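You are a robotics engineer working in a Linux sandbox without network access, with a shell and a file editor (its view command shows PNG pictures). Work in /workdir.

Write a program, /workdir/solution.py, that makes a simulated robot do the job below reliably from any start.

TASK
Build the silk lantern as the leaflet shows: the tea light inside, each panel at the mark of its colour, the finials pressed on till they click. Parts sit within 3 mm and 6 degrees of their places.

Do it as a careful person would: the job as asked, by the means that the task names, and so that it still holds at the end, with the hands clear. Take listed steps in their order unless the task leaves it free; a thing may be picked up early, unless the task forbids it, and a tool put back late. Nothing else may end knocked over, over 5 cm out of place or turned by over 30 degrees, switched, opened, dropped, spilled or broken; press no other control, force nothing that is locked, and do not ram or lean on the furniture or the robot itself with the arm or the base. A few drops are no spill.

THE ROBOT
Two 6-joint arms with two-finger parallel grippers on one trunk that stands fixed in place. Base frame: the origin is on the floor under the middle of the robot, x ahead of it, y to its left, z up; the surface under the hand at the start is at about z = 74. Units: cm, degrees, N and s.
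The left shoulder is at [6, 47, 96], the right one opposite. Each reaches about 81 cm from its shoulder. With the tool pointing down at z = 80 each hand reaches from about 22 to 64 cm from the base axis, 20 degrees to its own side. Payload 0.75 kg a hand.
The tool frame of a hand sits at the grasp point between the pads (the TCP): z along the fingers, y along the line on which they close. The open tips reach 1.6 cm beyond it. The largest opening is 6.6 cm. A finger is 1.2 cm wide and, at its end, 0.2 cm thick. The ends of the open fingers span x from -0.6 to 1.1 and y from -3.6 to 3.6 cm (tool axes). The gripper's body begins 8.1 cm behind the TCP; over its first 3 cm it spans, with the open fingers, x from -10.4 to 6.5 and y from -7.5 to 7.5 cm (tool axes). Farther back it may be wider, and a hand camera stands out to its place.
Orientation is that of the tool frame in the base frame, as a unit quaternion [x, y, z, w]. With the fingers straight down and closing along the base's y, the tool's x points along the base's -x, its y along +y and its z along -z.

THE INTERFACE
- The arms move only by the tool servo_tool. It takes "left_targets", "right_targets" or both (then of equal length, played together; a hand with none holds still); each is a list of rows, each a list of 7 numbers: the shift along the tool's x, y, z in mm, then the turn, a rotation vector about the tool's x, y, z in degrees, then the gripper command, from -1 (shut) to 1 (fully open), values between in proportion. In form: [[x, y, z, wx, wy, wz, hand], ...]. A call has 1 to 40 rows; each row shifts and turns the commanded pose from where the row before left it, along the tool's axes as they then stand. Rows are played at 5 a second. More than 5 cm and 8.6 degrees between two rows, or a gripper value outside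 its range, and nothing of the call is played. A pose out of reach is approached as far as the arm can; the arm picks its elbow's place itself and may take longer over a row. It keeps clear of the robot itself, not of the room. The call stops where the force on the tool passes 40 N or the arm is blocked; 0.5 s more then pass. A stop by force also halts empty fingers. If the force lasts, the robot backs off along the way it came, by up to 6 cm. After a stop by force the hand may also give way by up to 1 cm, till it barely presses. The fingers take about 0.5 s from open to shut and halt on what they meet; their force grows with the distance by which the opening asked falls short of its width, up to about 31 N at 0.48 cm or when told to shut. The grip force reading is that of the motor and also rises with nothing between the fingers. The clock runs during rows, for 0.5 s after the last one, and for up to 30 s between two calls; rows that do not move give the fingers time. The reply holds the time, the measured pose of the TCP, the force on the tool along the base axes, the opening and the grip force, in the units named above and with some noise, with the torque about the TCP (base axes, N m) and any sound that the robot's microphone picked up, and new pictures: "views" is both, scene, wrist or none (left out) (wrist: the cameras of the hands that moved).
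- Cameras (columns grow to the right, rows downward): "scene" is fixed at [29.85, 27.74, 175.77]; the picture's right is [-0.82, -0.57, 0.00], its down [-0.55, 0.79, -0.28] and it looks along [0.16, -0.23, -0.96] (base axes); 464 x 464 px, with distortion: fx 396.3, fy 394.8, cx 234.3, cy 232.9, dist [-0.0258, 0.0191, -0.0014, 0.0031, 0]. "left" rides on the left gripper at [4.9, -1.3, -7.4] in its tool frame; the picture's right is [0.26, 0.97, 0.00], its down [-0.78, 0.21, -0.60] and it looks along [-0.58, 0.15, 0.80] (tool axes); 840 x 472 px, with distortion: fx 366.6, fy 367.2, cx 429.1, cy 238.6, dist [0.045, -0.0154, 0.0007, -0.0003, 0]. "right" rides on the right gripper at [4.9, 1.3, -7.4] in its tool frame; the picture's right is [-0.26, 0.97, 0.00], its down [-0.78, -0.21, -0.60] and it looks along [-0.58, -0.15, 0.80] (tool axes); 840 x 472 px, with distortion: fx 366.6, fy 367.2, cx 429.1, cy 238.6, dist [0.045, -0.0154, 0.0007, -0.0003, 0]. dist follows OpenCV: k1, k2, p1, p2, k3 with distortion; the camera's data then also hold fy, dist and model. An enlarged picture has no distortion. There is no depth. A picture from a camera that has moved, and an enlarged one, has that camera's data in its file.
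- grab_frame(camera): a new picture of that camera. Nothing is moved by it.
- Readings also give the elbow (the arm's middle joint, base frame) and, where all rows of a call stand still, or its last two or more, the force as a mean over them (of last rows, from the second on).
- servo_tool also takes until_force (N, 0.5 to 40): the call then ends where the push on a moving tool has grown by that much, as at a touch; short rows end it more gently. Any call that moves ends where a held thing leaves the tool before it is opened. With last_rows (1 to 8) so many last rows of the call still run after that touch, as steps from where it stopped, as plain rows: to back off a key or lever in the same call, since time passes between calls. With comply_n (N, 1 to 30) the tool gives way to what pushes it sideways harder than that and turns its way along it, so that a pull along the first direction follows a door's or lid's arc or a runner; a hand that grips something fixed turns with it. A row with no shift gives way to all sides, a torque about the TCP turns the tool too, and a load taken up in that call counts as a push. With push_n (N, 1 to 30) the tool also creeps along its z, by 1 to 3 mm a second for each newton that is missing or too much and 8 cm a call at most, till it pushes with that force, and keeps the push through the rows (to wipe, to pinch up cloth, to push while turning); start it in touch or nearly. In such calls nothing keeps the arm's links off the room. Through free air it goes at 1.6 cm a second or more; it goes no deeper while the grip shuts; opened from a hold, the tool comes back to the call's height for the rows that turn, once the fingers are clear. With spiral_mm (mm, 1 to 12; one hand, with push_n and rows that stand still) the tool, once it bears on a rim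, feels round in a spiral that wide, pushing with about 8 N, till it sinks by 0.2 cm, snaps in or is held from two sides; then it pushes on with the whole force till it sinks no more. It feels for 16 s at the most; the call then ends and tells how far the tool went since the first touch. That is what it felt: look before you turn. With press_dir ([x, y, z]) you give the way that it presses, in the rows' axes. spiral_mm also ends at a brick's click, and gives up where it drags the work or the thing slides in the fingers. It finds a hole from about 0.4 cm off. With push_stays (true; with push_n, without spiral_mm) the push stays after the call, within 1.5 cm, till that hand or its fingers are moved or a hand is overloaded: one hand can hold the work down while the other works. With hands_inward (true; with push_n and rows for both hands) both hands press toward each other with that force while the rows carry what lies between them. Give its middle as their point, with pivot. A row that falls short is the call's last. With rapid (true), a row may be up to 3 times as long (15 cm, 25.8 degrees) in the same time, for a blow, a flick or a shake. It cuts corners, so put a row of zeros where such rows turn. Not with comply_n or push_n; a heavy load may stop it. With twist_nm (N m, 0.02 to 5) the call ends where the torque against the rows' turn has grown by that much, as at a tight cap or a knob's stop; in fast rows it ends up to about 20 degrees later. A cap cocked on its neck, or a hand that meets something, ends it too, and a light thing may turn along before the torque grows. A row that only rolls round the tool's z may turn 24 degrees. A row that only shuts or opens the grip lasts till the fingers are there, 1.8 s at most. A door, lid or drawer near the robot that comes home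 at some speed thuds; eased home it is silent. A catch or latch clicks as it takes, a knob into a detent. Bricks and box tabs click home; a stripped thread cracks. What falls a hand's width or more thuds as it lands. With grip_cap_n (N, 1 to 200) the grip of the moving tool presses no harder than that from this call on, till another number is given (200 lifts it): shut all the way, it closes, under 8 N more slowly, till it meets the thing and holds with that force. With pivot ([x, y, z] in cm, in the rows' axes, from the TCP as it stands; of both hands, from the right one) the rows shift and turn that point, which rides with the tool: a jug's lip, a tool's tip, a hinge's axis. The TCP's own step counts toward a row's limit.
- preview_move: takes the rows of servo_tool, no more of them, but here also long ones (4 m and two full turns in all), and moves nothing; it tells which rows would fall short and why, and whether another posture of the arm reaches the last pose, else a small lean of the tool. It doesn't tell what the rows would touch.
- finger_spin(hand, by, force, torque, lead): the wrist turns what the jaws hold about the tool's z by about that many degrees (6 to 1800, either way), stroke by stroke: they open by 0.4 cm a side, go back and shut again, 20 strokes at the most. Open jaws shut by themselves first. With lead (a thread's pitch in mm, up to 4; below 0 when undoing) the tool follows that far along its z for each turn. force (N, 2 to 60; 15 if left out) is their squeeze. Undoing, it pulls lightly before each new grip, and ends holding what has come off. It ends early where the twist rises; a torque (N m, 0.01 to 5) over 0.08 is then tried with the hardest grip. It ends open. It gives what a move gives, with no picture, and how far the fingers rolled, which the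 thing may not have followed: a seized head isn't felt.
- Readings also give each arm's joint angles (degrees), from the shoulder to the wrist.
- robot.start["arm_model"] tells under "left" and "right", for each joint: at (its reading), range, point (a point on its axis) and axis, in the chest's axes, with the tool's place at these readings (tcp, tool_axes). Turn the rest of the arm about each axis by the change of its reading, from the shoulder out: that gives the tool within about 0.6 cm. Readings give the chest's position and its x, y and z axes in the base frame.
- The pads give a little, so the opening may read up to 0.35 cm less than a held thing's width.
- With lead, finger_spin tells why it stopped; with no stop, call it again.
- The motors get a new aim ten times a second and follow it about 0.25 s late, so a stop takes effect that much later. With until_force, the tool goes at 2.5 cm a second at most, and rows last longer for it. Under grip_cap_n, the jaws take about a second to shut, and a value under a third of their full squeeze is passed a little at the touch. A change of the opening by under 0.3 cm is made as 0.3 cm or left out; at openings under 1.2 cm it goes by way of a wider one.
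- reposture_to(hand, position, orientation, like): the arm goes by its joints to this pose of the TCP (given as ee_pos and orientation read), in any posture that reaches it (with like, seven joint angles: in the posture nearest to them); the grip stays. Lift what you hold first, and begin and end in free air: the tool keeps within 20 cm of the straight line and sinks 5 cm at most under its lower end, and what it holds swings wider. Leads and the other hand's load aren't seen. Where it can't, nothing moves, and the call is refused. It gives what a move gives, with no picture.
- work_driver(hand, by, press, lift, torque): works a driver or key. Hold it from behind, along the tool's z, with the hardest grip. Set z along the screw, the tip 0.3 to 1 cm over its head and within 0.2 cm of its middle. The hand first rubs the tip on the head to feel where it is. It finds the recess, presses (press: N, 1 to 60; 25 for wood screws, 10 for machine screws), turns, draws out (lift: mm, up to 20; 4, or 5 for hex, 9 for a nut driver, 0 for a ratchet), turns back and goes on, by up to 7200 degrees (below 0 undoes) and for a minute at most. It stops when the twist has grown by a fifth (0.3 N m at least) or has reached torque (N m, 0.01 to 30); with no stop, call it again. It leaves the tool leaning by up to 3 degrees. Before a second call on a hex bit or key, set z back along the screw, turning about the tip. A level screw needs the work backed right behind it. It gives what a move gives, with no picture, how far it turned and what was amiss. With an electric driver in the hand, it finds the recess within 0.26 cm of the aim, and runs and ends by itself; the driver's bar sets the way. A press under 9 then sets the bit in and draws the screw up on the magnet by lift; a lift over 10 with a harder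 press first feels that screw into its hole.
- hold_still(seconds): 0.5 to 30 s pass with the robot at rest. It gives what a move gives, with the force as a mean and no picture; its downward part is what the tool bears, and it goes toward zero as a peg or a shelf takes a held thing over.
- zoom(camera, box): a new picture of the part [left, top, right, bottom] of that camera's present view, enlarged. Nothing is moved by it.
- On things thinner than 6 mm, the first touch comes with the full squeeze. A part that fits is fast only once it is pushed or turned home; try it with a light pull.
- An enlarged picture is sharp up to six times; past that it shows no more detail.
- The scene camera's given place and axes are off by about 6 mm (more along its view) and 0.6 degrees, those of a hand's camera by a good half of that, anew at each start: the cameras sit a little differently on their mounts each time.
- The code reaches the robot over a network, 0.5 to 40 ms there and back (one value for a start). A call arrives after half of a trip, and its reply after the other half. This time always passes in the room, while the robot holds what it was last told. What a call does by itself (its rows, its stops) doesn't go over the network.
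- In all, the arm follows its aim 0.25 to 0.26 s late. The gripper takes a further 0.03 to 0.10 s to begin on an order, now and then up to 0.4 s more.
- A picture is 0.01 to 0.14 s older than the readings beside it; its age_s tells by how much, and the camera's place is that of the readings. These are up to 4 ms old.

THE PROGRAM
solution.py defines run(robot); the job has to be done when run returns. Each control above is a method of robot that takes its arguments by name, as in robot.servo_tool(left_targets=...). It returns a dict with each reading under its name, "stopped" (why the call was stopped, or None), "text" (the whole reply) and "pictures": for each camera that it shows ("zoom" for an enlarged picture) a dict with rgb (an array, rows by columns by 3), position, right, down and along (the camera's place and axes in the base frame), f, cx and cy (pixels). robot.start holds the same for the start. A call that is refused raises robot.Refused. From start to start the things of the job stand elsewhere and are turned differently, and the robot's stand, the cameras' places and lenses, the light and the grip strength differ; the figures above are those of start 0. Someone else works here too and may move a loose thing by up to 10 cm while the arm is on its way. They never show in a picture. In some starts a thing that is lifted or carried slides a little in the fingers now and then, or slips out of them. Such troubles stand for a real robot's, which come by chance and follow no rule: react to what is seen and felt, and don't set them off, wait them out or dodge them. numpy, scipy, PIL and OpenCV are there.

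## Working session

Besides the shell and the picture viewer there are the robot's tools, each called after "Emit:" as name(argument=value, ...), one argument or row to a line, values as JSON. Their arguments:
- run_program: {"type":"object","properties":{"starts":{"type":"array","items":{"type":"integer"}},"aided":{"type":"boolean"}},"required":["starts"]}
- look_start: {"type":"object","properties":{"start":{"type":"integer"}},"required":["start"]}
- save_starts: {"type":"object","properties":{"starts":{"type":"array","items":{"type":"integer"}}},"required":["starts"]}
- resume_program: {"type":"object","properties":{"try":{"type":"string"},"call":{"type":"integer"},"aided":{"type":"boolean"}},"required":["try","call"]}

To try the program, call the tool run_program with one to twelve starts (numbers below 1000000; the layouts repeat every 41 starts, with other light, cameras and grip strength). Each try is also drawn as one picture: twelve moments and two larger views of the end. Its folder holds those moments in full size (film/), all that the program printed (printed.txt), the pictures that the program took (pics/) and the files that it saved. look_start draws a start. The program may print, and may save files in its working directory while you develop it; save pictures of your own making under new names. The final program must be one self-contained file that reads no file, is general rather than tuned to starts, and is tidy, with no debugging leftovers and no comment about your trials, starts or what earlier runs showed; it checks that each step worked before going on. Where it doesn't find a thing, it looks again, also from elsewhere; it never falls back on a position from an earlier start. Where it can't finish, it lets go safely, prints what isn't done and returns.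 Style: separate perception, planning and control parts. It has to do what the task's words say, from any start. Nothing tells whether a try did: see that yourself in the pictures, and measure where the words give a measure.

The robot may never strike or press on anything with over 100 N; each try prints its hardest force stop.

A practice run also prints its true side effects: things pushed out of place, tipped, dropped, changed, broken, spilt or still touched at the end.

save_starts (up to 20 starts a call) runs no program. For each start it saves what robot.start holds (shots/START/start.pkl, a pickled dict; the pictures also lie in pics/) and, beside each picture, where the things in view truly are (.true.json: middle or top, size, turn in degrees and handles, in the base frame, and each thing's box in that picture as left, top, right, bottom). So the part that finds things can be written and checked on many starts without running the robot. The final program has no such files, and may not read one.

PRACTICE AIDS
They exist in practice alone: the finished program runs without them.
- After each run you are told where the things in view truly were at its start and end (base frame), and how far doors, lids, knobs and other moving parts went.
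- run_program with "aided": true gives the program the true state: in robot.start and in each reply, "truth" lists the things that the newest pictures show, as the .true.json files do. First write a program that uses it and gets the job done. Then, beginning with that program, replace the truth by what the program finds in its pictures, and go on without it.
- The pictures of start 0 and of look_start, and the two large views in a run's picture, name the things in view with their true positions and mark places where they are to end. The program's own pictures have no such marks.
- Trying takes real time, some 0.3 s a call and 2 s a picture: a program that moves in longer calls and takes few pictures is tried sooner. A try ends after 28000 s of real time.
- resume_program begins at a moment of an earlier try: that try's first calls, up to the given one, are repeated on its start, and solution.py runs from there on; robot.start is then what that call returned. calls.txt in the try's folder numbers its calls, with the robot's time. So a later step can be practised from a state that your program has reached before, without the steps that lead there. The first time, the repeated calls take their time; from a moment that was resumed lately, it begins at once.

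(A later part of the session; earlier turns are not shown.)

```bash
cd /workdir; cat src/h_task.py
```

```text
# =============================================================================
# Task
# =============================================================================

class Builder:
    """Does the job. What is to be done next always follows from what is known of the scene."""

    def __init__(self, robot):
        self.scene = Scene(robot.start)
        self.eyes = Eyes(self.scene)
        self.planner = Planner(self.scene, self.eyes)
        self.arms = {limb: Arm(robot, self.scene, limb) for limb in self.scene.limbs.values()}
        self.views, self.watched_from, self.parked, self.sited, self.rack_moves = [], [], set(), {}, 0
        for limb, arm in self.arms.items():
            self.eyes.view(limb, robot.start["pictures"][limb.name])
        for arm in self.arms.values():
            arm.synchronise()

    def note(self, *words):
        pass

    # ---- Moving and looking ---------------------------------------------------------------------

    def other(self, limb):
        return next(each for each in self.arms if each is not limb)

    def apart(self, limb, goal):
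        """Whether the other hand is well off to its own side of a pose."""
        return (goal - self.other(limb).tool.pose())[1, 3] * limb.kinematics.side > 22

    def go(self, limb, goal, watched=False):
        """Takes a hand to a pose by a clear way, once the other hand is aside."""
        other = self.other(limb)
        if not (watched or self.apart(limb, goal)):
            self.park(other)
        self.parked.discard(limb)
        self.arms[limb].travel(self.planner.route(limb, goal, limb.gap))

    def park(self, limb):
        if limb not in self.parked:
            aside = pose_of((30, 44 * limb.kinematics.side, 102), DOWN)
            self.arms[limb].travel(self.planner.route(limb, aside, limb.gap))
            self.parked.add(limb)

    def snap(self, limb):
        self.views = [*self.views[-11:], self.eyes.view(limb, self.arms[limb].picture())]
        return self.views[-1]

    def look(self, limbs, *things):
        """Refines the poses of things from new pictures; one that is not there is forgotten."""
        views = [self.snap(limb) for limb in limbs]
        verdicts = [[self.eyes.track(view, thing) for thing in things] for view in views]
        for thing, seen in zip(things, zip(*verdicts)):
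            if False in seen and True not in seen and not thing.settled:
                if self.scene.holder(thing):
                    thing.loosen(3 * thing.slack)
                    raise Trouble(f"the {thing.name} has moved in the fingers")
                thing.forget()
                self.views = views
                raise Trouble(f"the {thing.name} is not where it was")

    def free_limbs(self):
        return [limb for limb in self.arms if not self.scene.held(limb)]

    def look_at(self, limb, points, weights):
        """Takes a picture of the weighted points from a new side, and tells how well each was seen."""
        tool = self.planner.viewpoint(limb, points, weights, self.views)[0]
        self.arms[limb].grip(Gripper.OPEN)
        with suppress(Trouble):
            self.go(limb, tool)
        self.snap(limb)
        return self.planner.sight(limb, tool[None], points)[0]

    def search(self, things, rounds):
        """Looks around until all of these things are found, or for so many rounds."""
        points = table_grid(2., TABLE + 3).reshape(-1, 3)
        prior = np.exp(-((points[:, 0] - 46) / 22) ** 4 - ((points[:, 1] + 2) / 44) ** 4)
        unseen, hunches = np.ones(len(points)), []
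        for attempt in range(rounds):
            missing = [thing for thing in things if not thing.known]
            if not missing:
                break
            interest = prior * (1 - .9 * self.eyes.bare_table()[::4, ::4].ravel())
            for hunch in hunches:
                interest += 10 * np.exp(-(norm((points - hunch)[:, :2], axis=1) / 2.5) ** 2) / np.sqrt(unseen + .01)
            for place in [thing.last_seen for thing in missing if thing.last_seen is not None]:
                interest += 10 * np.exp(-(norm((points - place)[:, :2], axis=1) / (8 + 3 * attempt)) ** 2)
            limbs = sorted(self.free_limbs(), key=lambda limb: limb in self.parked)
            for limb in limbs:
                own = interest / (1 + np.exp(-(points[:, 1] * limb.kinematics.side + 6) / 4))
                if len(limbs) == 1 or own @ unseen > .3 * interest @ unseen:
                    for _ in range(4 if len(missing) > 8 else 2):
                        unseen *= 1 - .65 * self.look_at(limb, points, own * unseen)
            hunches = []
            for shape in dict.fromkeys(thing.shape for thing in missing):
                hunches += self.eyes.find([thing for thing in missing if thing.shape is shape], self.views)
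            self.note("search", attempt, [thing.name for thing in things if not thing.known], np.round(hunches))

    def study(self, thing):
        """Finds a small part anew from near by, since from afar it is not plain how it lies."""
        centre, views = thing.centre(), []
        limb = min(self.free_limbs(), key=lambda limb: norm(limb.kinematics.shoulder - centre))
        thing.forget()
        eyes = [centre + 50 * EZ]
        for _ in range(3):
            stand = self.planner.outlook(limb, centre + .8 * np.eye(3), eyes, (17, 20, 24, 29), (45, 58, 71))
            if stand is not None:
                eyes.append((stand @ limb.camera.local)[:3, 3])
                self.arms[limb].grip(Gripper.OPEN)
                with suppress(Trouble):
                    self.go(limb, stand)
                    views.append(self.snap(limb))
        self.eyes.find([thing], views or self.views, thorough=True)
        thing.studied = thing.known
        self.note("STUDY", thing.name, centre, thing.known, thing.centre(), tilt_of(thing.pose()) / DEG, [(round(float(t.score), 2), round(tilt_of(t.pose) / DEG)) for t in self.eyes.trials[1][:5]], [(t["centre"], t["tilt"]) for t in truth_of(thing.name) if norm(t["centre"][:2] - centre[:2]) < 3][:1])

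    # ---- Taking and letting go ------------------------------------------------------------------

    @contextmanager
    def closing_in(self, thing, limb, hold, opening):
        """Brings a hand to a pose at a thing, looking on the way. If the block fails, the hand draws back."""
        arm, planned = self.arms[limb], thing.pose() @ hold
        self.planner.shun(planned)
        arm.grip(opening)
        self.go(limb, backed(planned, HOVER))
        try:
            for rise in (2., .7):
                self.look([limb], thing)
                drift = step_between(planned, thing.pose() @ hold)
                self.note("drift", drift[:3].round(2), (drift[3:] / DEG).round(1))
                if norm(drift[:3]) > 1.2 or norm(drift[3:]) > 12 * DEG:
                    raise Trouble(f"the {thing.name} lies otherwise than it seemed")
                if not arm.glide(limb.above(thing.pose() @ hold, rise), carry_on=rise < 1):
                    raise Trouble("the hand met something")
            arm.reach(thing.pose() @ hold)
            yield
        except Trouble:
            arm.grip(opening)
            arm.glide(backed(planned, HOVER))
            raise
        self.planner.setbacks.pop()

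    def seize(self, thing, leg):
        limb, handling = leg.limb, HANDLING[thing.kind]
        with self.closing_in(thing, limb, leg.variant @ leg.grasp, handling.opening):
            self.arms[limb].grip(0)
            self.note("gap", limb.gap)
            if not -.5 < limb.gap - handling.width < .35:
                thing.loosen(thing.slack)
                raise Trouble(f"the fingers missed the {thing.name}")

    def let_go(self, limb, opening):
        arm = self.arms[limb]
        arm.grip(opening)
        arm.glide(backed(limb.tool.pose(), HOVER), speed=6)
        self.views = []

    def take(self, thing, leg):
        """Lifts a part clear of where it lies. The fingers square it up as they shut."""
        limb, lift = leg.limb, self.planner.lift(thing)
        self.seize(thing, leg)
        local = inverse(limb.tool.pose()) @ thing.pose() @ leg.variant
        pads = pose_of((Gripper.PAD_MIDDLE, 0, Gripper.TIP - .7))
        squared = inverse(leg.grasp)
        error = step_between(pads, local @ inverse(squared) @ pads)
        self.note("held", np.r_[error[:3] * 10, error[3:] / DEG].round(1))
        local = nudged(pads, error * (1, 0, 1, 0, 1, 0)) @ inverse(pads) @ squared
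        offset = (local - pads)[:3, 3]
        thing.put(limb.tool, local, doubt((.1, .03, .1), (1, 2, 1), offset), doubt((.3, .03, .4), (2, 8, 2), offset))
        self.views = []
        self.arms[limb].glide(raised(limb.tool.pose(), lift + .5), speed=3)
        self.check_hold(thing, limb)

    def check_hold(self, thing, limb):
        if limb.gap < max(HANDLING[thing.kind].width - .5, .1):
            thing.forget()
            self.views = []
            raise Trouble(f"the {thing.name} has slipped out of the fingers")

    def drag(self, thing, leg, moves):
        """Takes hold of a thing and draws it over the table."""
        limb, arm = leg.limb, self.arms[leg.limb]
        self.seize(thing, leg)
        end, tools = moves[-1] @ limb.tool.pose(), raised(moves[[0, *range(len(moves)), -1]] @ limb.tool.pose(), .3)
        path = limb.joints_for(np.array([between(a, b, part) for a, b in zip(tools, tools[1:]) for part in (.5, 1)]))
        if not np.isnan(path).any() and arm.follow(path):
            arm.glide(end)

    def slide_base(self, leg, moves):
        base, limb = self.scene.base, leg.limb
        self.drag(base, leg, moves)
        offset = (leg.target - limb.tool.pose())[:3, 3] * (1, 1, 0)
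        base.put(None, leg.target, doubt((.5, .5, .02), (.1, .1, 8), offset), base.slack)
        self.let_go(limb, Gripper.OPEN)
        self.look([limb], base)
        self.note("slid", step_between(leg.target, base.pose()))

    def move_rack(self, handle, leg, moves):
        panels = self.planner.racked()[0]
        self.rack_moves += 1
        self.note("DRAW", handle.name, moves[-1][:3, 3])
        self.drag(handle, leg, moves)
        for panel in panels:
            panel.local = moves[-1] @ panel.local
            panel.loosen(panel.slack)
        self.let_go(leg.limb, HANDLING["panel"].opening)
        self.look([leg.limb], *panels)

    def site_base(self, kind):
        """Slides the base to where the arms reach it well in this step, unless it stands there already."""
        base = self.scene.base
        if kind not in self.sited or norm(step_between(self.sited[kind], base.pose()) * (1, 1, 1, 10, 10, 10)) > 2.5:
            jobs = [(thing, seat, 1 if thing.kind == kind else .5) for things in self.to_do()
                    for thing, seat in zip(things, self.seats(things)) if thing.known]
            for _ in range(2):
                plan = self.planner.sliding(jobs)
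                if not plan:
                    break
                self.note("slide", plan[0].limb.name, plan[0].target[:2, 3], yaw_of(plan[0].target) / DEG, plan[0].cost)
                self.slide_base(*plan)
            self.sited = {kind: base.pose()}

    def set_down(self, thing, leg):
        """Puts a held part on the table."""
        limb, arm = leg.limb, self.arms[leg.limb]
        self.go(limb, limb.above(leg.target @ inverse(thing.local), APPROACH))
        self.check_hold(thing, limb)
        self.look([limb], thing)
        arm.hover(thing, leg.target, APPROACH, .8)
        arm.reach(raised(leg.target, .1) @ inverse(thing.local))
        arm.stroke((thing.pose() - leg.target)[2, 3] + .3)
        thing.put(None, nudged(leg.target, step_between(leg.target, thing.pose()) * (1, 1, 0, 0, 0, 1)),
                  doubt((.2, .2, .1), (.2, .2, 3)), doubt((.4, .4, .1), (.2, .2, 5)))
        thing.studied = leg.target[2, 2] > .75
        self.let_go(limb, HANDLING[thing.kind].opening)

    # ---- Putting in -----------------------------------------------------------------------------

    def neighbours(self, thing, seat):
        """The posts between which a panel goes, or the frame onto which a finial goes."""
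        near = {"panel": self.scene.posts, "finial": [self.scene.frame]}.get(thing.kind, ())
        return [each for each in near if self.scene.is_seated(each) and norm((each.local - seat)[:2, 3]) < 8]

    def mouth(self, thing, seat):
        """The pose at which a part first meets the lantern."""
        pose, posts = raised(self.scene.base.pose() @ seat, HANDLING[thing.kind].entry), self.neighbours(thing, seat)
        if len(posts) < 2:
            return pose
        grooves = [carry(inverse(pose) @ post.pose(), [carry(quarter, (.9, 0, POST_HEIGHT * (post.pose()[2, 2] > 0)))
                                                       for quarter in QUARTERS]) for post in posts]
        a, b = (points[norm(points, axis=1).argmin()] for points in grooves)
        return pose @ flat_pose(*(a + b)[:2] / 2, 0, np.arctan((a - b)[1] / (a - b)[0]))

    def watch(self, thing, limbs, seat):
        """Measures a held part against its seat."""
        self.check_hold(thing, limbs[-1])
        self.look(limbs, self.scene.base, *self.neighbours(thing, seat), thing)

    def jostle(self, thing, seat):
        """After a touch, the lantern and the part in the fingers may lie a little otherwise."""
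        self.scene.base.loosen(doubt((.08, .08, 0), (0, 0, .5)))
        for neighbour in self.neighbours(thing, seat):
            neighbour.loosen(.05 * neighbour.slack)
        thing.loosen(.05 * thing.slack)

    def post_watch(self, thing, limb, seat):
        """Sets the free hand where its camera sees a part go in from a new side, if that can be done."""
        watcher, mouth = self.other(limb), self.mouth(thing, seat)
        tools = [raised(mouth, height) @ inverse(thing.local) for height in (0, 5, -HANDLING[thing.kind].entry)]
        rim = thing.shape.point[thing.shape.point[:, 2] < 2.5]
        stand = None if thing.kind == "light" else self.planner.outlook(
            watcher, carry(raised(mouth, 1.), rim[::len(rim) // 20]),
            [(tools[0] @ limb.camera.local)[:3, 3], *self.watched_from[-3:]],
            (19, 24, 30), (25, 38, 50), [(Gripper.boxes(limb.gap), tool) for tool in tools])
        if stand is None:
            self.park(watcher)
            return []
        self.note("watch", stand[:3, 3], stand[:3, 2])
        self.watched_from.append((stand @ watcher.camera.local)[:3, 3])
        if norm(stand - watcher.tool.pose()) > 1e-6:
            self.arms[watcher].grip(Gripper.OPEN)
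            self.go(watcher, stand)
        return [watcher]

    def thread(self, thing, limbs, seat, by_feel):
        """One attempt to start a held part on its rods, in its grooves or in its recess."""
        arm, handling = self.arms[limbs[-1]], HANDLING[thing.kind]
        arm.hover(thing, self.mouth(thing, seat), 1.3)
        self.watch(thing, limbs, seat)
        mouth = self.mouth(thing, seat)
        left = arm.home_in(thing, mouth, handling.play)
        free = arm.limb.force[2]
        for depth in (left + .15, .2, .2, .2, .2):
            arm.stroke(depth)
            error, resisted = step_between(mouth, thing.pose()), arm.limb.force[2] > free + 4.5
            self.note("thread", np.r_[error[:3] * 10, error[3:] / DEG].round(1), arm.limb.force, free)
            if resisted or error[2] < -.28:
                break
        self.jostle(thing, seat)
        depth = min(.9, handling.entry - .1)
        if error[2] < (-.38 if resisted else -.28):
            arm.stroke(max(depth + error[2], .05))
        elif by_feel:
            arm.feel_around()
            self.jostle(thing, seat)
        else:
            return False
        self.watch(thing, limbs, seat)
        error = step_between(self.mouth(thing, seat), thing.pose())
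        self.note("entered", np.r_[error[:3] * 10, error[3:] / DEG].round(1), arm.limb.force)
        return error[2] < -.55 * depth and norm(error[:2]) < .3 and norm(error[3:5]) < max(3 * DEG, .27 / thing.shape.radius)

    def lower(self, thing, limbs, seat):
        """Lowers a started part onto its seat, and tells whether it has got there."""
        arm, entry = self.arms[limbs[-1]], HANDLING[thing.kind].entry
        for _ in range(3):
            goal = raised(self.mouth(thing, seat), -entry)
            height = (thing.pose() - goal)[2, 3]
            for k, rest in enumerate(np.linspace(height, .5, 1 + int((height + .5) / 1.8))[1:]):
                arm.glide(raised(goal, rest) @ inverse(thing.local), speed=3, carry_on=k > 0, until_force=25)
                error = step_between(raised(goal, rest), thing.pose())
                self.note("down", np.r_[error[:3] * 10, error[3:] / DEG].round(1), arm.limb.force)
                if error[2] > .8:
                    break
            free = arm.limb.force[2]
            for _ in range(6):
                height = (thing.pose() - goal)[2, 3]
                if height < -.15 or arm.limb.force[2] > free + 6:
                    break
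                arm.stroke(np.clip(height, .2, .5))
            self.jostle(thing, seat)
            self.watch(thing, limbs, seat)
            error = step_between(self.scene.base.pose() @ seat, thing.pose())
            self.note("lowered", np.r_[error[:3] * 10, error[3:] / DEG].round(1), arm.limb.force)
            if error[2] < (.55 if thing.kind == "finial" else .2):
                return True
            arm.ease_off()
        return False

    def insert(self, thing, limbs, seat, by_feel):
        """One attempt to bring a held part onto its seat. If it fails, the part is lifted clear again."""
        arm, seated = self.arms[limbs[-1]], False
        self.scene.clicked = False
        try:
            seated = self.thread(thing, limbs, seat, by_feel) and self.lower(thing, limbs, seat)
            if seated and thing.kind == "finial":
                arm.press(22, 16)
            elif seated:
                arm.ease_off()
        except Trouble:
            if not self.scene.clicked:
                raise
        finally:
            if not (seated or self.scene.clicked):
                depth = (self.mouth(thing, seat) - thing.pose())[2, 3]
                arm.glide(raised(arm.limb.tool.pose(), depth + APPROACH), speed=3)
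        return seated or self.scene.clicked

    def put_in(self, thing, limb, seat):
        """Takes a held part to its seat and lets go of it there."""
        arm, handling = self.arms[limb], HANDLING[thing.kind]
        self.planner.shun(self.scene.base.pose() @ seat @ inverse(thing.local))
        for _ in range(3):
            limbs = [*self.post_watch(thing, limb, seat), limb]
            for height in dict.fromkeys(np.round((self.planner.headroom(thing) - handling.entry, APPROACH), 1)):
                self.go(limb, limb.above(self.mouth(thing, seat) @ inverse(thing.local), height), watched=True)
                self.watch(thing, limbs, seat)
            if any(self.insert(thing, limbs, seat, attempt > 0 and thing.kind != "panel") for attempt in range(3)):
                break
        else:
            raise Trouble(f"the {thing.name} does not go in")
        self.planner.setbacks.pop()
        self.watched_from = []
        thing.insertions += 1
        self.jostle(thing, seat)
        self.eyes.seat(thing, seat)
        self.let_go(limb, handling.opening)
        thing.clicked, thing.settled = self.scene.clicked, self.scene.clicked or thing.insertions > 2
        self.look(limbs, self.scene.base, *self.neighbours(thing, seat), thing)
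        self.note("RESULT", self.scene.clicked, thing.name, np.array(self.scene.offset(thing, seat)) / (.1, .1, DEG), [(t["centre"], t["yaw"], t["tilt"]) for t in truth_of(thing.name) if norm(t["centre"][:2] - thing.centre()[:2]) < 3][:1])

    def press_home(self, finial):
        """Presses on the top of a finial with the shut finger tips till it clicks."""
        limb, hold = self.planner.pressing(finial)
        arm = self.arms[limb]
        self.scene.clicked = False
        finial.presses += 1
        try:
            with self.closing_in(finial, limb, hold, 0):
                arm.press(22 + 2 * finial.presses, 30)
                self.jostle(finial, finial.local)
                self.note("PRESSED", self.scene.clicked, limb.name, tilt_of(hold) / DEG)
                if not self.scene.clicked:
                    raise Trouble("the finial has not clicked")
            self.let_go(limb, 0)
        finally:
            finial.clicked, finial.settled = self.scene.clicked, self.scene.clicked or finial.settled

    # ---- The leaflet ----------------------------------------------------------------------------

    def advance(self, things, seat):
        """Carries one of several like parts to a seat, or to a stop on the way there."""
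        scene, plans = self.scene, []
        for thing in [thing for thing in things if thing.parent] or things:
            with suppress(Trouble):
                plans.append((self.planner.carrying(thing, [scene.base.pose() @ seat]), thing))
        if not plans:
            self.sited = {}
            self.planner.bad_sites.append(scene.base.pose())
            raise Trouble(f"no way to bring a {things[0].name} to its place")
        leg, thing = min(plans, key=lambda plan: plan[0].cost)
        self.note("PLAN", thing.name, thing.centre(), leg.limb.name, "tilt", np.arcsin(leg.grasp[0, 2]) / -DEG, leg.grasp[:3, 3], leg.goal, leg.cost)
        if not scene.holder(thing):
            self.take(thing, leg)
            leg = self.planner.carrying(thing, [scene.base.pose() @ seat])
        if leg.goal is None:
            self.set_down(thing, leg)
        else:
            self.put_in(thing, leg.limb, inverse(scene.base.pose()) @ leg.target)

    def to_do(self):
        """The parts that are not in place, step by step as the leaflet names them."""
        loose = [thing for thing in self.scene.things if not self.scene.is_seated(thing)
                 or thing.kind == "finial" and not thing.clicked and thing.presses < 3]
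        return [step for kind in STEPS[1:] if (step := [thing for thing in loose if thing.kind == kind])]

    def seats(self, things):
        """The seats for some like parts: a panel's is at its mark, and of the others the farthest come first."""
        scene, kind = self.scene, things[0].kind
        if kind != "panel":
            return sorted(scene.free_seats(kind), key=lambda seat: -(scene.base.pose() @ seat)[:2, 3] @ (1, 1))
        colours = self.eyes.mark_colours()
        return [SEATS[kind][colours.index(panel.name.split()[0])] for panel in things if colours]

    def step(self, things):
        """Does the next bit of a step of the leaflet."""
        scene, kind = self.scene, things[0].kind
        for thing in scene.things:
            thing.settled |= STEPS.index(thing.kind) < STEPS.index(kind) and scene.is_seated(thing)
        holding = [thing for thing in things if scene.holder(thing)]
        for thing in holding:
            self.check_hold(thing, scene.holder(thing))
        self.search([scene.base] + ([] if holding else things), 4)
        if kind == "finial" and scene.base.known and not holding and any(map(scene.is_seated, things)):
            return self.press_home(next(filter(scene.is_seated, things)))
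        things = [thing for thing in things if thing.known and not scene.is_seated(thing)]
        if not (scene.base.known and things):
            raise Trouble(f"the {kind if scene.base.known else 'base'} is not to be found")
        if kind == "panel":
            racked, _, drawn = self.planner.racked()
            things = [panel for panel in things if panel.parent][:1] or [racked[-1 if drawn > 2 else 0]]
        if not self.seats(things):
            self.inspect()
            raise Trouble("the colours of the marks are in doubt")
        if not holding:
            drawing = self.rack_moves < 6 and self.planner.drawing()
            if drawing and kind == "panel":
                return self.move_rack(*drawing)
            self.site_base(kind)
            for thing in things:
                if thing.shape.round and not thing.studied:
                    return self.study(thing)
        return self.advance(things, self.seats(things)[0])

    def inspect(self):
        """Looks the lantern over from both sides."""
        scene = self.scene
        points = carry(scene.base.pose(), [seat[:3, 3] for kind in ("panel", "finial") for seat in SEATS[kind]])
        for limb in self.free_limbs():
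            self.look_at(limb, points, np.ones(len(points)))
            for thing in (scene.base, *filter(scene.is_seated, scene.things)):
                self.eyes.track(self.views[-1], thing)

    def build(self):
        """Works till all is in place or too much has gone wrong."""
        scene, troubles = self.scene, 0
        with suppress(Trouble):
            self.search([scene.base, scene.frame, *scene.panels.values(), scene.light, *scene.posts, *scene.finials], 4)
        for _ in range(90):
            self.note("CHECKPOINT")
            if not self.to_do() or troubles > 14:
                break
            before = sum(map(len, self.to_do()))
            try:
                self.step(self.to_do()[0])
                if not self.to_do():
                    self.inspect()
            except Trouble as trouble:
                print(f"Trouble: {trouble}")
                self.note("TROUBLE", trouble)
                troubles += 1
            if sum(map(len, self.to_do())) < before:
                troubles = 0

    def finish(self):
        """Puts down what is still held, takes the hands away and tells what is not done."""
        for limb in self.arms:
            with suppress(Trouble):
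                for thing in self.scene.held(limb):
                    self.set_down(thing, self.planner.carrying(thing, self.planner.stops(thing)))
            with suppress(Trouble):
                self.park(limb)
        left = [f"{thing.name} ({'no click heard' if self.scene.is_seated(thing) else 'not in place'})"
                for thing in self.scene.things if thing is not self.scene.base
                and not (self.scene.is_seated(thing) and (thing.clicked or thing.kind != "finial"))]
        print("Not done: " + ", ".join(left) if left else "The lantern is built.")
```

```bash
cd /workdir; cat src/f_planning.py
```

```text
# =============================================================================
# Planning
# =============================================================================

class Trouble(Exception):
    """A step did not go as planned."""


DOWN = np.diag([-1., 1, -1])


def grasp(point, tilt, depth):
    """A tool pose that closes along a thing's y, with `point` on the pads, `depth` from their tips.

    A positive tilt puts the camera on the hand's high side.
    """
    rotation = turn(EY * tilt * DEG) @ DOWN
    return pose_of(point - rotation @ (Gripper.PAD_MIDDLE, 0, Gripper.TIP - depth), rotation)


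def backed(pose, distance):
    """A tool pose drawn back along the fingers."""
    return pose @ pose_of(-EZ * distance)


def raised(poses, height):
    return pose_of(EZ * height) @ poses


def both_ways(*tilts):
    return sorted({*tilts, *(-tilt for tilt in tilts)})


# Per kind of part: its width in the grip, the opening to take it with, the lift that frees it,
# how far above its seat it first meets the lantern, and its grasps with what each costs in sight.
Handling = namedtuple("Handling", "width opening lift entry play grasps")
HANDLING = {
    "base": Handling(.6, 2.6, 1., 0, 0,
                     [(flat_pose(ROD_SPOT, ROD_SPOT, 0, k * np.pi / 4) @ grasp(EZ * z, tilt, .6), z / 4)
                      for z in (9, 12.2) for k in range(8) for tilt in (-25, 0, 15, 30, 45)]),
    "light": Handling(3.8, 5.4, 1.5, PLATE_TOP - RECESS, .08,
                      [(grasp(EZ * 1.4, tilt, .55), 0) for tilt in both_ways(0, 10, 20, 30, 45, 90)]),
    "post": Handling(2.2, 4.2, 1.5, ROD_TOP - SEAT, .06,
                     [(grasp(EZ * 8.2, tilt, .9), max(0, -8 - tilt, tilt - 20) / 15)
                      for tilt in both_ways(0, 8, 15, 22, 30, 38, 46, 54, 62, 90)]),
    "panel": Handling(.3, 2.4, 2.5, SEAT + POST_HEIGHT - PLATE_TOP, .04,
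                      [(grasp(np.array([x, 0, 8.3]), tilt, .8), (x + 2) / 5 + max(0, -tilt) / 20)
                       for x in (-2, -1, 0, 1, 2) for tilt in both_ways(0, 10, 20, 30, 40)]),
    "frame": Handling(3.0, 4.4, 1.5, ROD_TOP - SEAT - POST_HEIGHT, .06,
                      [(grasp(np.array([0, y, z]), tilt, depth), abs(tilt) / 20 + risk)
                       for z, depth, risk in ((0, .8, 0), (.45, .35, 5))
                       for y in (5.1, -5.1) for tilt in both_ways(0, 10, 20, 30)]),
    "finial": Handling(1.8, 3.2, 1.5, ROD_TOP - SEAT - POST_HEIGHT - FRAME_THICK, .06,
                       [(grasp(EZ * .9, tilt, .65 - min(abs(tilt), 80) / 300), max(0, tilt + 20) / 30)
                        for tilt in both_ways(0, 10, 20, 32, 45, 65, 90, 110)])}
HOVER, APPROACH = 4.5, 2.5
# Poses at which the lower edge of the shut finger tips bears on the top of a finial.
PRESSES = np.array([grasp(EZ * FINIAL_HEIGHT, tilt, 0) @ pose_of(EX * .4 * np.sign(tilt))
                    for tilt in both_ways(0, 10, 20, 32)])


class Obstacles:
    """Solid boxes and a floor, for measuring how much room is left around a set of balls."""

    # The robot's own deck and the columns of its arms.
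    DECK_EDGE = np.array([17.8, 83.3])
    ROBOT = np.array([((0, 0, DECK_EDGE[1] - 20), (DECK_EDGE[0], 70, 20)),
                      ((6, 47, 96), (9, 9, 13)), ((6, -47, 96), (9, 9, 13))])

    def __init__(self, solids):
        solids = [*solids, (self.ROBOT, np.eye(4))]
        frames = np.array([pose @ pose_of(centre) for boxes, pose in solids for centre, _ in boxes])
        self.centres, self.axes = frames[:, :3, 3], frames[:, :3, :3]
        self.halves = np.array([half for boxes, _ in solids for _, half in boxes])

    def room(self, balls, pose, floor=TABLE):
        points, radii = carry(pose, balls[:, :3]), balls[:, 3]
        low, high = points.min(axis=0) - 4, points.max(axis=0) + 4
        extent = np.einsum("nij,nj->ni", np.abs(self.axes), self.halves)
        near = np.all((self.centres + extent > low) & (self.centres - extent < high), axis=1)
        outside = np.abs((points - self.centres[near, None]) @ self.axes[near]) - self.halves[near, None]
        distances = norm(np.maximum(outside, 0), axis=2) + np.minimum(outside.max(axis=2), 0)
        return min(np.min(distances - radii, initial=3), np.min(points[:, 2] - radii) - floor)


# One carry: the arm, the turn under which the thing is taken, the grasp, the pose to bring it to,
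# which of the goals that is (None for a stop on the way), and the cost of all that is still to do.
Leg = namedtuple("Leg", "limb variant grasp target goal cost")


class Planner:
    """Chooses where to look from, how to take and bring the parts, and the ways between."""

    RELAY, TRAIL = 4., 24.
    CLEAR_HEIGHT = TABLE + 15.5

    def __init__(self, scene, eyes):
        self.scene, self.eyes = scene, eyes
        self.stands, self.blocked, self.setbacks, self.bad_sites, self.homes, self.lane = {}, {}, [], [], {}, []

    def shun(self, tool):
        """Notes a tool pose at which something went wrong, so that others are tried first."""
        self.setbacks = [*self.setbacks[-5:], tool]

    @staticmethod
    def strain(limb, tools):
        """Grows as the joints near their limits, the arm is stretched or the hand nears the robot's deck."""
        margin = limb.kinematics.margin(limb.joints_for(tools))
        spare = np.maximum(limb.kinematics.SPAN - norm(limb.kinematics.wrist(tools), axis=-1), 0)
        beyond = np.maximum(tools[..., ::2, :] @ Gripper.BACK.T - Obstacles.DECK_EDGE[:, None], 0)
        off_deck = norm(beyond, axis=-2).min(axis=-1)
        return np.where((margin > 0) & (off_deck > 3),
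                        np.exp(-np.abs(margin) / (7 * DEG)) + 3 * np.exp(-spare / .9) + np.exp(3 - off_deck), np.inf)

    def effort(self, limb, tools, rise):
        """The cost of working at tool poses, from which the hand has to rise and to draw back."""
        tilt = np.arccos(np.clip(-tools[..., 2, 2], -1, 1))
        cost, down = np.full(tilt.shape, np.inf), tilt < 63.5 * DEG
        tools = tools[down]
        cost[down] = (tilt[down] / (30 * DEG)) ** 2 + np.max(
            [self.strain(limb, poses) for poses in (tools, raised(tools, rise), backed(tools, HOVER))], axis=0)
        for setback in self.setbacks:
            cost[down] += 2 * np.exp(-np.sum(((tools - setback) * (2, 2, 2, .5)) ** 2, axis=(1, 2)))
        return cost

    @staticmethod
    def hand_fits(obstacles, tool, opening, rise, floor=TABLE, least=0.):
        balls = Gripper.balls(opening)
        poses = [tool, *(backed(tool, back) for back in (1.5, 3, HOVER)),
                 *(raised(tool, height) for height in np.arange(rise, 0, -2.5))]
        return all(obstacles.room(balls, pose, floor) > least for pose in poses)

    def footing(self, thing, tools, opening):
        """A cost for grasps whose finger tips come down lower than a board, but not over bare table."""
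        tips = np.array([(Gripper.PAD_MIDDLE, side * (opening / 2 + .1), Gripper.TIP) for side in (1, -1)])
        tips = tips @ tools[..., :3, :3].swapaxes(-1, -2) + tools[..., None, :3, 3]
        room = self.eyes.read_cells(self.room_on_table(thing, 1)[1], tips)
        return np.sum((tips[..., 2] < TABLE + BOARD_THICK + .2) * np.exp(-room / .5), axis=-1)

    # ---- Carrying -------------------------------------------------------------------------------

    def room_on_table(self, but, rim=5):
        """For each cell of the table, the distance to the nearest one that may not be bare."""
        cells, bare = table_grid(self.eyes.CELL), self.eyes.bare_table()
        outlines = [(carry(thing.pose(), thing.shape.point), thing is but)
                    for thing in self.scene.known() if thing.parent is None]
        outlines += [(carry(rack, box_balls(*RACK, 30, 0)[:, :3]), False) for rack in self.lane]
        for points, freed in sorted(outlines, key=lambda outline: not outline[1]):
            hull = cv2.convexHull(np.round((points[:, 1::-1] - cells[0, 0, 1::-1]) / self.eyes.CELL).astype(np.int32))
            cv2.fillConvexPoly(bare, hull, int(freed))
            if freed:
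                cv2.polylines(bare, [hull], True, 1, rim)
        return cells, cv2.distanceTransform(np.pad(bare, 1), cv2.DIST_L2, 5)[1:-1, 1:-1] * self.eyes.CELL

    def stops(self, thing):
        """Poses on the bare table at which a thing can be set down to be taken anew."""
        (cells, room), shape = self.room_on_table(thing), thing.shape
        on_its_side = abs(thing.pose()[2, 2]) < .75
        points = cells[room > 2 + (shape.radius if on_its_side else np.abs(shape.point[:, :2]).max() * 1.4)]
        reaches = np.array([norm((points - limb.kinematics.shoulder)[:, :2], axis=1) for limb in self.scene.limbs.values()])
        near = points[np.argsort(np.abs(reaches.min(axis=0) - 47) + .15 * norm(points - thing.centre(), axis=1))]
        shared = points[np.argsort(reaches.max(axis=0))]
        points = np.vstack([near[distinct(near, 7, 12)], shared[distinct(shared, 4, 6)]])
        stops = [flat_pose(*point, yaw * DEG) for point in points for yaw in ((0,) if shape.round else (0, 30, 60))]
        if on_its_side:
            side = lying(shape.height, HANDLING[thing.kind].width / 2)
            stops += [flat_pose(*point, yaw * DEG) @ side for point in points[:4] for yaw in range(0, 360, 45)]
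        return stops + (self.scene.rails if thing is self.scene.frame else [])

    @staticmethod
    def headroom(thing):
        """How high over its seat a part is clear of the lantern."""
        return max(HANDLING[thing.kind].entry + APPROACH, ROD_TOP + 1 - SEATS[thing.kind][0][2, 3])

    def lift(self, thing):
        """How far a part has to be lifted to come free."""
        return self.headroom(thing) if thing.parent is self.scene.base else HANDLING[thing.kind].lift

    def carrying(self, thing, goals):
        """The next leg of the best way to bring a thing to one of the goal poses."""
        scene, handling, symmetries = self.scene, HANDLING[thing.kind], thing.shape.symmetries
        limbs, holder = list(scene.limbs.values()), scene.holder(thing)
        grasps, handicaps = map(list, zip(*handling.grasps))
        if holder:
            grasps.append(inverse(thing.local))
            handicaps.append(handicaps[np.argmin([norm(each - grasps[-1]) for each in grasps[:-1]])])
        places = np.array([thing.pose(), *goals, *([] if thing.kind == "panel" else self.stops(thing))])
        is_goal = (np.arange(len(places)) > 0) & (np.arange(len(places)) <= len(goals))
        rises = np.where(is_goal, self.headroom(thing), handling.lift)
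        rises[0] = self.lift(thing)
        tools = (places[:, None] @ symmetries)[:, :, None] @ np.array(grasps)
        costs = np.array([[self.effort(limb, *place) for place in zip(tools, rises)] for limb in limbs])
        costs[:, is_goal] += handicaps
        costs[:, 0] += self.footing(thing, tools[0], handling.opening)
        floors = np.minimum((thing.shape.point @ places[:, 2, :3].T).min(axis=0) + places[:, 2, 3], TABLE + BOARD_THICK)
        if holder:
            costs[..., -1][[limb is not holder for limb in limbs]] = costs[:, 0] = np.inf
            costs[limbs.index(holder), 0, 0, -1] = 0
        obstacles, cleared = Obstacles(scene.solids(but=(thing, *limbs))), set()
        while True:
            least = costs.min(axis=2)
            legs = (least[:, :, None] + least[:, None]).transpose(1, 2, 0, 3).reshape(len(places), len(places), -1)
            to_go, prices = np.where(is_goal, 0, np.inf), legs.min(axis=2)
            for _ in range(2):
                to_go = np.where(is_goal, 0, self.RELAY + np.min(prices + to_go, axis=1))
            to_go[0] = np.inf
            cost, here, ends = np.min(prices[0] + to_go), 0, []
            if not np.isfinite(cost):
                raise Trouble(f"no way to bring the {thing.name} to its place")
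            while not is_goal[here]:
                there = np.argmin(prices[here] + to_go)
                arm, hold = divmod(legs[here, there].argmin(), len(grasps))
                ends += [(arm, place, costs[arm, place, :, hold].argmin(), hold) for place in (here, there)]
                here = there
            for end in ends[bool(holder):]:
                if end not in cleared and not self.hand_fits(obstacles, tools[end[1:]], handling.opening, rises[end[1]],
                                                             floors[end[1]], -.3 if holder and end[3] == len(grasps) - 1 else 0):
                    costs[:, end[1], end[2], end[3]] = np.inf
                    break
                cleared.add(end)
            else:
                (arm, _, variant, hold), (_, place, turned, _) = ends[:2]
                return Leg(limbs[arm], symmetries[variant], grasps[hold], places[place] @ symmetries[turned],
                           place - 1 if is_goal[place] else None, cost)

    def pressing(self, finial):
        """The arm and the pose, in a finial's frame, with which to press on it."""
        limbs, holds = list(self.scene.limbs.values()), (finial.shape.symmetries[:, None] @ PRESSES).reshape(-1, 4, 4)
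        tools, obstacles = finial.pose() @ holds, Obstacles(self.scene.solids(but=(finial, *limbs)))
        costs = np.array([self.effort(limb, tools, APPROACH) for limb in limbs])
        for arm, hold in zip(*np.unravel_index(np.argsort(costs, axis=None), costs.shape)):
            if np.isfinite(costs[arm, hold]) and self.hand_fits(obstacles, tools[hold], 0, APPROACH):
                return limbs[arm], holds[hold]
        raise Trouble("no way to press on the finial")

    # ---- The place of the base ------------------------------------------------------------------

    def blocked_holds(self, thing, holds):
        """Infinite for each hold at which the hand would meet the lantern as it stands in this part's step."""
        if thing.kind not in self.blocked:
            scene, seat = self.scene, SEATS[thing.kind][0]
            shapes = {each.kind: each.shape for each in scene.things}
            solids = [(shapes[kind].boxes, each) for kind in STEPS[1:STEPS.index(thing.kind) + 1]
                      for each in SEATS[kind] if each is not seat]
            lantern = Obstacles([(boxes, raised(shifted(pose, 60 * EX), TABLE))
                                 for boxes, pose in [(scene.base.shape.boxes, np.eye(4)), *solids]])
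            self.blocked[thing.kind] = np.where(
                [[self.hand_fits(lantern, tool, HANDLING[thing.kind].opening, self.headroom(thing)) for tool in tools]
                 for tools in raised(shifted(seat, 60 * EX), TABLE) @ holds], 0, np.inf)
        return self.blocked[thing.kind]

    def awkwardness(self, bases, jobs):
        """For poses of the base, what it would cost to do some jobs: a part, its seat and a weight each."""
        total, limbs = np.zeros(len(bases)), self.scene.limbs.values()
        for thing, seat, weight in jobs:
            handling, symmetries = HANDLING[thing.kind], thing.shape.symmetries
            grasps, handicaps = map(np.array, zip(*handling.grasps))
< truncated lines 260-263 >
...=1, keepdims=True) + self.RELAY)
            if thing.kind not in ("panel", "frame"):
                picks = np.minimum(picks, picks.min() + 1.5 * self.RELAY)
            goals, extras = bases @ seat, self.blocked_holds(thing, holds) + handicaps
            puts = np.array([np.min(self.effort(limb, goals[:, None, None] @ holds, self.headroom(thing)) + extras, axis=1)
                             for limb in limbs])
            shoulder = min((limb.kinematics.shoulder for limb in limbs), key=lambda point: norm(point - thing.centre()))
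            total += weight * np.minimum((picks[:, None] + puts).min(axis=(0, 2)),
                                         norm((goals[:, :3, 3] - shoulder)[:, :2], axis=1).clip(50) - 35)
        for site in self.bad_sites:
            total += 20 * np.exp(-(norm((bases - site)[:, :2, 3], axis=1) / 3) ** 2)
        return total

    def trails(self, corner, count):
        """Random ways of one rod with two straight legs each, and how the base would trail behind it."""
        base, rng = self.scene.base.pose(), self.eyes.rng
        rod = carry(base, SEATS["post"][corner][:3, 3])[:2]
        ends = rng.uniform((22, -18), (base[0, 3] + 8, 20), (count, 2))
        bends = (rod + ends) / 2 + rng.normal(size=(count, 2)) * rng.uniform(0, 5, (count, 1))
        rods = np.concatenate([np.linspace(rod + 0 * ends, bends, 10, endpoint=False), np.linspace(bends, ends, 11)])
        headings = [np.full(count, np.arctan2(*(rod - base[:2, 3])[::-1]))]
        for dx, dy in np.diff(rods, axis=0).transpose(0, 2, 1):
            headings.append(headings[-1] + (np.cos(headings[-1]) * dy - np.sin(headings[-1]) * dx) / self.TRAIL)
        headings = np.array(headings)[..., None]
        centres = rods - ROD_SPOT * 2 ** .5 * np.concatenate([np.cos(headings), np.sin(headings)], axis=-1)
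        cloud = np.concatenate([centres, headings - headings[0] + yaw_of(base)], axis=-1).transpose(1, 0, 2)
        return flat_poses(cloud.reshape(-1, 3), TABLE).reshape(count, -1, 4, 4)

    def sliding(self, jobs):
        """How to drag the base by a rod to where the arms reach it better, or None.

        The leg comes with the moves of the hand along the way.
        """
        scene, handling, room = self.scene, HANDLING["base"], self.room_on_table(self.scene.base)[1]
        limbs, start = list(scene.limbs.values()), scene.base.pose()
        rim = at_height(np.linspace(square(7.4), np.roll(square(7.4), 1, 0), 6, endpoint=False).reshape(-1, 2), 0)
        options = []
        for corner in range(4):
            ways = self.trails(corner, 1500)
            outlines = rim @ ways[..., :2, :3].swapaxes(-1, -2) + ways[..., None, :2, 3]
            space = self.eyes.read_cells(room, outlines).min(axis=2)
            fine = np.flatnonzero((space.min(axis=1) >= min(1.2, space[0, 0])) & (space[:, -1] > 1.4))
            fine = fine[np.argsort(ways[fine, -1, 0, 3] + .5 * np.abs(ways[fine, -1, 1, 3]))]
            ends = np.c_[ways[fine, -1, :2, 3], 12 * ways[fine, -1, :2, 0]]
            options += [(corner, ways[k], space[k, -1]) for k in fine[distinct(ends, 1.3, 70)]]
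        present, *costs = self.awkwardness(np.array([start, *(way[-1] for _, way, _ in options)]), jobs)
        costs = np.add(costs, [1 / space for *_, space in options])
        obstacles = Obstacles(scene.solids(but=limbs))
        grasps, handicaps = map(np.array, zip(*handling.grasps))
        for k in np.argsort(costs)[:np.sum(costs < present - 1.5)]:
            corner, way, _ = options[k]
            shifts = (way @ SEATS["post"][corner] - start @ SEATS["post"][corner]) * np.outer((1, 1, 0, 0), (0, 0, 0, 1))
            tools = start @ QUARTERS[corner] @ grasps
            prices = np.array([self.effort(limb, tools + shifts[::5, None], HOVER).max(axis=0) + handicaps for limb in limbs])
            for arm, hold in zip(*np.unravel_index(np.argsort(prices, axis=None), prices.shape)):
                if np.isfinite(prices[arm, hold]) and self.hand_fits(obstacles, tools[hold], handling.opening, 0):
                    return Leg(limbs[arm], QUARTERS[corner], grasps[hold], way[-1], None, costs[k]), shifts + np.eye(4)
        return None

    # ---- The place of the rack ------------------------------------------------------------------

    def racked(self):
        """The panels in the rack from near to far, the direction of their row, and how far it has been drawn."""
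        panels = sorted((panel for panel in self.scene.panels.values() if panel.known and not panel.parent),
                        key=lambda panel: panel.centre()[0])
        if not panels:
            return [], EX, 0
        heading = wrapped(yaw_of(panels[0].pose()) + np.pi / 2, np.pi)
        row = np.array([np.cos(heading), np.sin(heading), 0])
        drawn = [(self.homes.setdefault(panel, panel.centre()) - panel.centre()) @ row for panel in panels]
        return panels, row, drawn[0]

    def drawing(self):
        """How to move the rack by its first panel, as that panel, its leg and the moves on the way, or None.

        The rack is drawn nearer if its last panel is hard to reach, and pushed back before the first one leaves it.
        """
        scene, handling, limbs = self.scene, HANDLING["panel"], list(self.scene.limbs.values())
        panels, row, drawn = self.racked()
        if not panels:
            return None
        first, last = panels[0], panels[-1]
        limb = min(limbs, key=lambda each: norm(each.kinematics.shoulder - last.centre()))
        holds = (last.shape.symmetries[:, None] @ np.array([hold for hold, _ in handling.grasps])).reshape(-1, 4, 4)
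        end = max(self.homes.values(), key=lambda home: home @ row)
        rack = flat_pose(*(end - (RACK_END + drawn) * row)[:2], TABLE, np.arctan2(row[1], row[0]))
        if first is last:
            shifts = np.arange(drawn, 2, -.5)
        else:
            around, lining = Obstacles(scene.solids(but=(*panels, scene.light, *limbs))), box_balls(*RACK, 1., 0)
            least_room, costs = min(.8, around.room(lining, rack, 0) - .3), {}
            for shift in np.arange(0, min(drawn - 9.5, -.1), -1):
                if around.room(lining, shifted(rack, shift * row), 0) < least_room:
                    break
                costs[shift] = self.effort(limb, shifted(last.pose(), shift * row) @ holds, handling.lift).min() - shift / 5
            shifts = [shift for shift in sorted(costs, key=costs.get) if costs[0] > max(2.6, costs[shift] + .5)]
        obstacles = Obstacles(scene.solids(but=(first, *limbs)))
        for shift in shifts:
            moves = np.array([pose_of(part * shift * row) for part in np.linspace(0, 1, 9)])
            tools = (moves @ first.pose())[:, None] @ holds
            prices = self.effort(limb, tools, handling.lift).max(axis=0) + np.abs(holds[:, 0, 3])
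            for hold in np.argsort(prices)[:np.isfinite(prices).sum()]:
                if self.hand_fits(obstacles, tools[0, hold], handling.opening, 0):
                    self.lane.append(moves[-1] @ rack)
                    return first, Leg(limb, np.eye(4), holds[hold], moves[-1] @ first.pose(), None, prices[hold]), moves
        return None

    # ---- Ways -----------------------------------------------------------------------------------

    def load(self, limb, gap):
        """Balls around a hand and what it holds, in the tool frame, and what is in their way."""
        held, balls = self.scene.held(limb), [Gripper.balls(gap)]
        for thing in held:
            lining = np.vstack([box_balls(centre, half, .9, .2) for centre, half in thing.shape.boxes])
            balls.append(np.c_[carry(thing.local, lining[:, :3]), lining[:, 3]])
        return np.vstack(balls), Obstacles(self.scene.solids(but=(limb, *held)))

    def lifts(self, limb, joints, balls):
        """Postures above the given one, the first being itself, each with its lowest point."""
        tool, postures = limb.tool_at(joints), [joints]
        inward = limb.kinematics.shoulder - tool[:3, 3]
        inward = np.r_[inward[:2], 0] / norm(inward[:2])
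        amounts = np.arange(0, 16, 1.)
        for height in (3, 6, 9, 12, 15, 19):
            high = raised(tool, height)
            for poses in ([shifted(high, inward * amount) for amount in amounts],
                          [nudged(high, np.r_[0, 0, 0, np.cross(EZ, inward) * amount / 20]) for amount in amounts]):
                solutions = limb.joints_for(np.array(poses))
                fine = np.flatnonzero(limb.kinematics.margin(solutions) > 0)
                if len(fine) and not np.allclose(solutions[fine[0]], postures[-1]):
                    postures.append(solutions[fine[0]])
        return [(posture, np.min(carry(limb.tool_at(posture), balls[:, :3])[:, 2])) for posture in postures]

    def route(self, limb, goal, gap):
        """Joint postures that lead clear of everything to a tool pose, high up if it is far."""
        start, end = limb.joints, limb.joints_for(goal)
        if not limb.kinematics.margin(end) > -6 * DEG:
            raise Trouble("out of reach")
        balls, obstacles = self.load(limb, gap)
        ends = [(pose[:3, 3], obstacles.room(balls, pose)) for pose in (limb.tool.pose(), goal)]

        def length(a, b):
            step = step_between(limb.tool_at(a), limb.tool_at(b))
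            return norm(step[:3]) + 10 * np.abs(b - a).max()

        shortfalls = {}

        def shortfall(a, b):
            if (a.tobytes(), b.tobytes()) not in shortfalls:
                poses = [limb.tool_at(joints) for joints in np.linspace(a, b, 2 + int(length(a, b) / 1.2))]
                shortfalls[a.tobytes(), b.tobytes()] = max(
                    min(1.5, *(room - .15 + .2 * norm(pose[:3, 3] - point) for point, room in ends))
                    - obstacles.room(balls, pose) for pose in poses)
            return shortfalls[a.tobytes(), b.tobytes()]

        options = []
        for (first, low1), (second, low2) in itertools.product(*(self.lifts(limb, joints, balls) for joints in (start, end))):
            span = norm((limb.tool_at(first) - limb.tool_at(second))[:2, 3])
            lowness = max(0, self.CLEAR_HEIGHT - low1) + max(0, self.CLEAR_HEIGHT - low2)
            cost = length(start, first) + length(first, second) + length(second, end) + lowness * np.clip(span / 4 - 1, 0, 3)
            options.append((cost, [start, first, second, end]))
        options = [way for _, way in sorted(options, key=lambda option: option[0])][:60]
        for tolerance in (0, .5, 1.):
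            for way in options:
                if all(shortfall(way[k], way[k + 1]) <= tolerance for k in (0, 2, 1)):
                    return [b for a, b in zip(way, way[1:]) if a is not b]
        raise Trouble("no clear way")

    # ---- Viewpoints -----------------------------------------------------------------------------

    def standpoints(self, limb):
        """Tool poses in reach, high above the table."""
        if limb.name not in self.stands:
            poses = np.array([
                pose_of(limb.kinematics.shoulder * (1, 1, 0)) @ spin(EZ, -limb.kinematics.side * bearing * DEG)
                @ pose_of((radius, 0, z)) @ spin(EY, -tilt * DEG) @ pose_of(rotation=DOWN)
                for bearing in range(-4, 70, 9) for radius in range(26, 63, 6) for z in (94, 101) for tilt in (0, 22)])
            poses = (poses[:, None] @ np.array([spin(EZ, k * np.pi / 6) for k in range(12)])).reshape(-1, 4, 4)
            fine = (self.strain(limb, poses) < .5) & (poses[:, 0, 3] > 22) & (poses[:, 0, 3] < 58)
            self.stands[limb.name] = poses[fine]
        return self.stands[limb.name]

    def sight(self, limb, tools, points):
        """How well each point is seen from each tool pose with the hand open, from 0 to 1."""
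        cameras, lens = tools @ limb.camera.local, self.eyes.lenses[limb.name]
        rays = (points - cameras[:, None, :3, 3]).astype(np.float32)
        local, distances = rays @ cameras[:, :3, :3].astype(np.float32), norm(rays, axis=2)
        shown = lens.shows(lens.project(local)) & (local[..., 2] > 3)
        return shown * (rays[..., 2] / distances) ** 2 / (1 + (distances / 38) ** 4)

    def viewpoint(self, limb, points, weights, used):
        """The tool pose with the best sight of the weighted points that differs from those used."""
        tools = self.standpoints(limb)
        worth = np.concatenate([self.sight(limb, part, points) @ weights for part in np.array_split(tools, 8)])
        joints = limb.joints_for(tools)
        worth /= 1 + .06 * np.abs(joints - limb.joints).max(axis=1)
        for view in used:
            if view.limb is limb:
                apart = norm((joints - view.joints) * [2, 2, 2, 1, 1, .5], axis=1)
                worth *= 1 - .6 * np.exp(-(apart / .5) ** 2)
        return tools[worth.argmax()], worth.max()

    def outlook(self, limb, points, other_eyes, distances, rises, hands=()):
        """A pose from which a hand sees some points near by and otherwise than other eyes do, or None.

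        The hands are the boxes and poses of the other hand while it works there.
        """
        lens, middle = self.eyes.lenses[limb.name], points.mean(axis=0)
        home = np.arctan2(*(limb.kinematics.shoulder - middle)[1::-1])
        aim = spin(EX, np.arctan2(100 - lens.centre[1], lens.focal[1]))
        cameras = np.array([
            pose_of(middle) @ spin(EZ, home + bearing * DEG) @ spin(EY, -rise * DEG) @ pose_of(EX * distance)
            @ spin(EY, -np.pi / 2) for bearing in range(-180, 180, 18) for rise in rises for distance in distances])
        rolls = np.array([spin(EZ, k * np.pi / 6) @ aim for k in range(12)])
        stands = np.concatenate([[limb.tool.pose()], (cameras[:, None] @ rolls).reshape(-1, 4, 4) @ inverse(limb.camera.local)])
        stands = stands[self.strain(limb, stands) < .8]
        if hands:
            stands = stands[(stands[:, 1, 3] - middle[1]) * limb.kinematics.side > 7]
        eyes = (stands @ limb.camera.local)[:, :3, 3]
        rays = middle - eyes
        worth = np.min([norm(np.cross(rays, middle - eye), axis=1) / norm(middle - eye) for eye in other_eyes], axis=0)
        worth /= norm(rays, axis=1) ** 1.6
        travel = np.abs(limb.joints_for(stands) - limb.joints).max(axis=1)
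        worth *= (self.sight(limb, stands, points) > 0).mean(axis=1) ** 2 / (1 + .1 * travel + .5 * (travel > 1e-3))
        limbs = self.scene.limbs.values()
        solids = self.scene.solids(but=(*limbs, *filter(self.scene.holder, self.scene.things)))
        obstacles, balls = Obstacles([*solids, *hands]), Gripper.balls(Gripper.OPEN)
        for k in np.argsort(-worth)[:300]:
            hidden = np.any([blocked(carry(inverse(pose), eyes[k]), carry(inverse(pose), points), boxes, 0)
                             for boxes, pose in [*solids, *hands[:1]]], axis=0)
            if hidden.mean() < .3 and obstacles.room(balls, stands[k], TABLE + 1.5) > 2.5:
                return stands[k]
        return None
```

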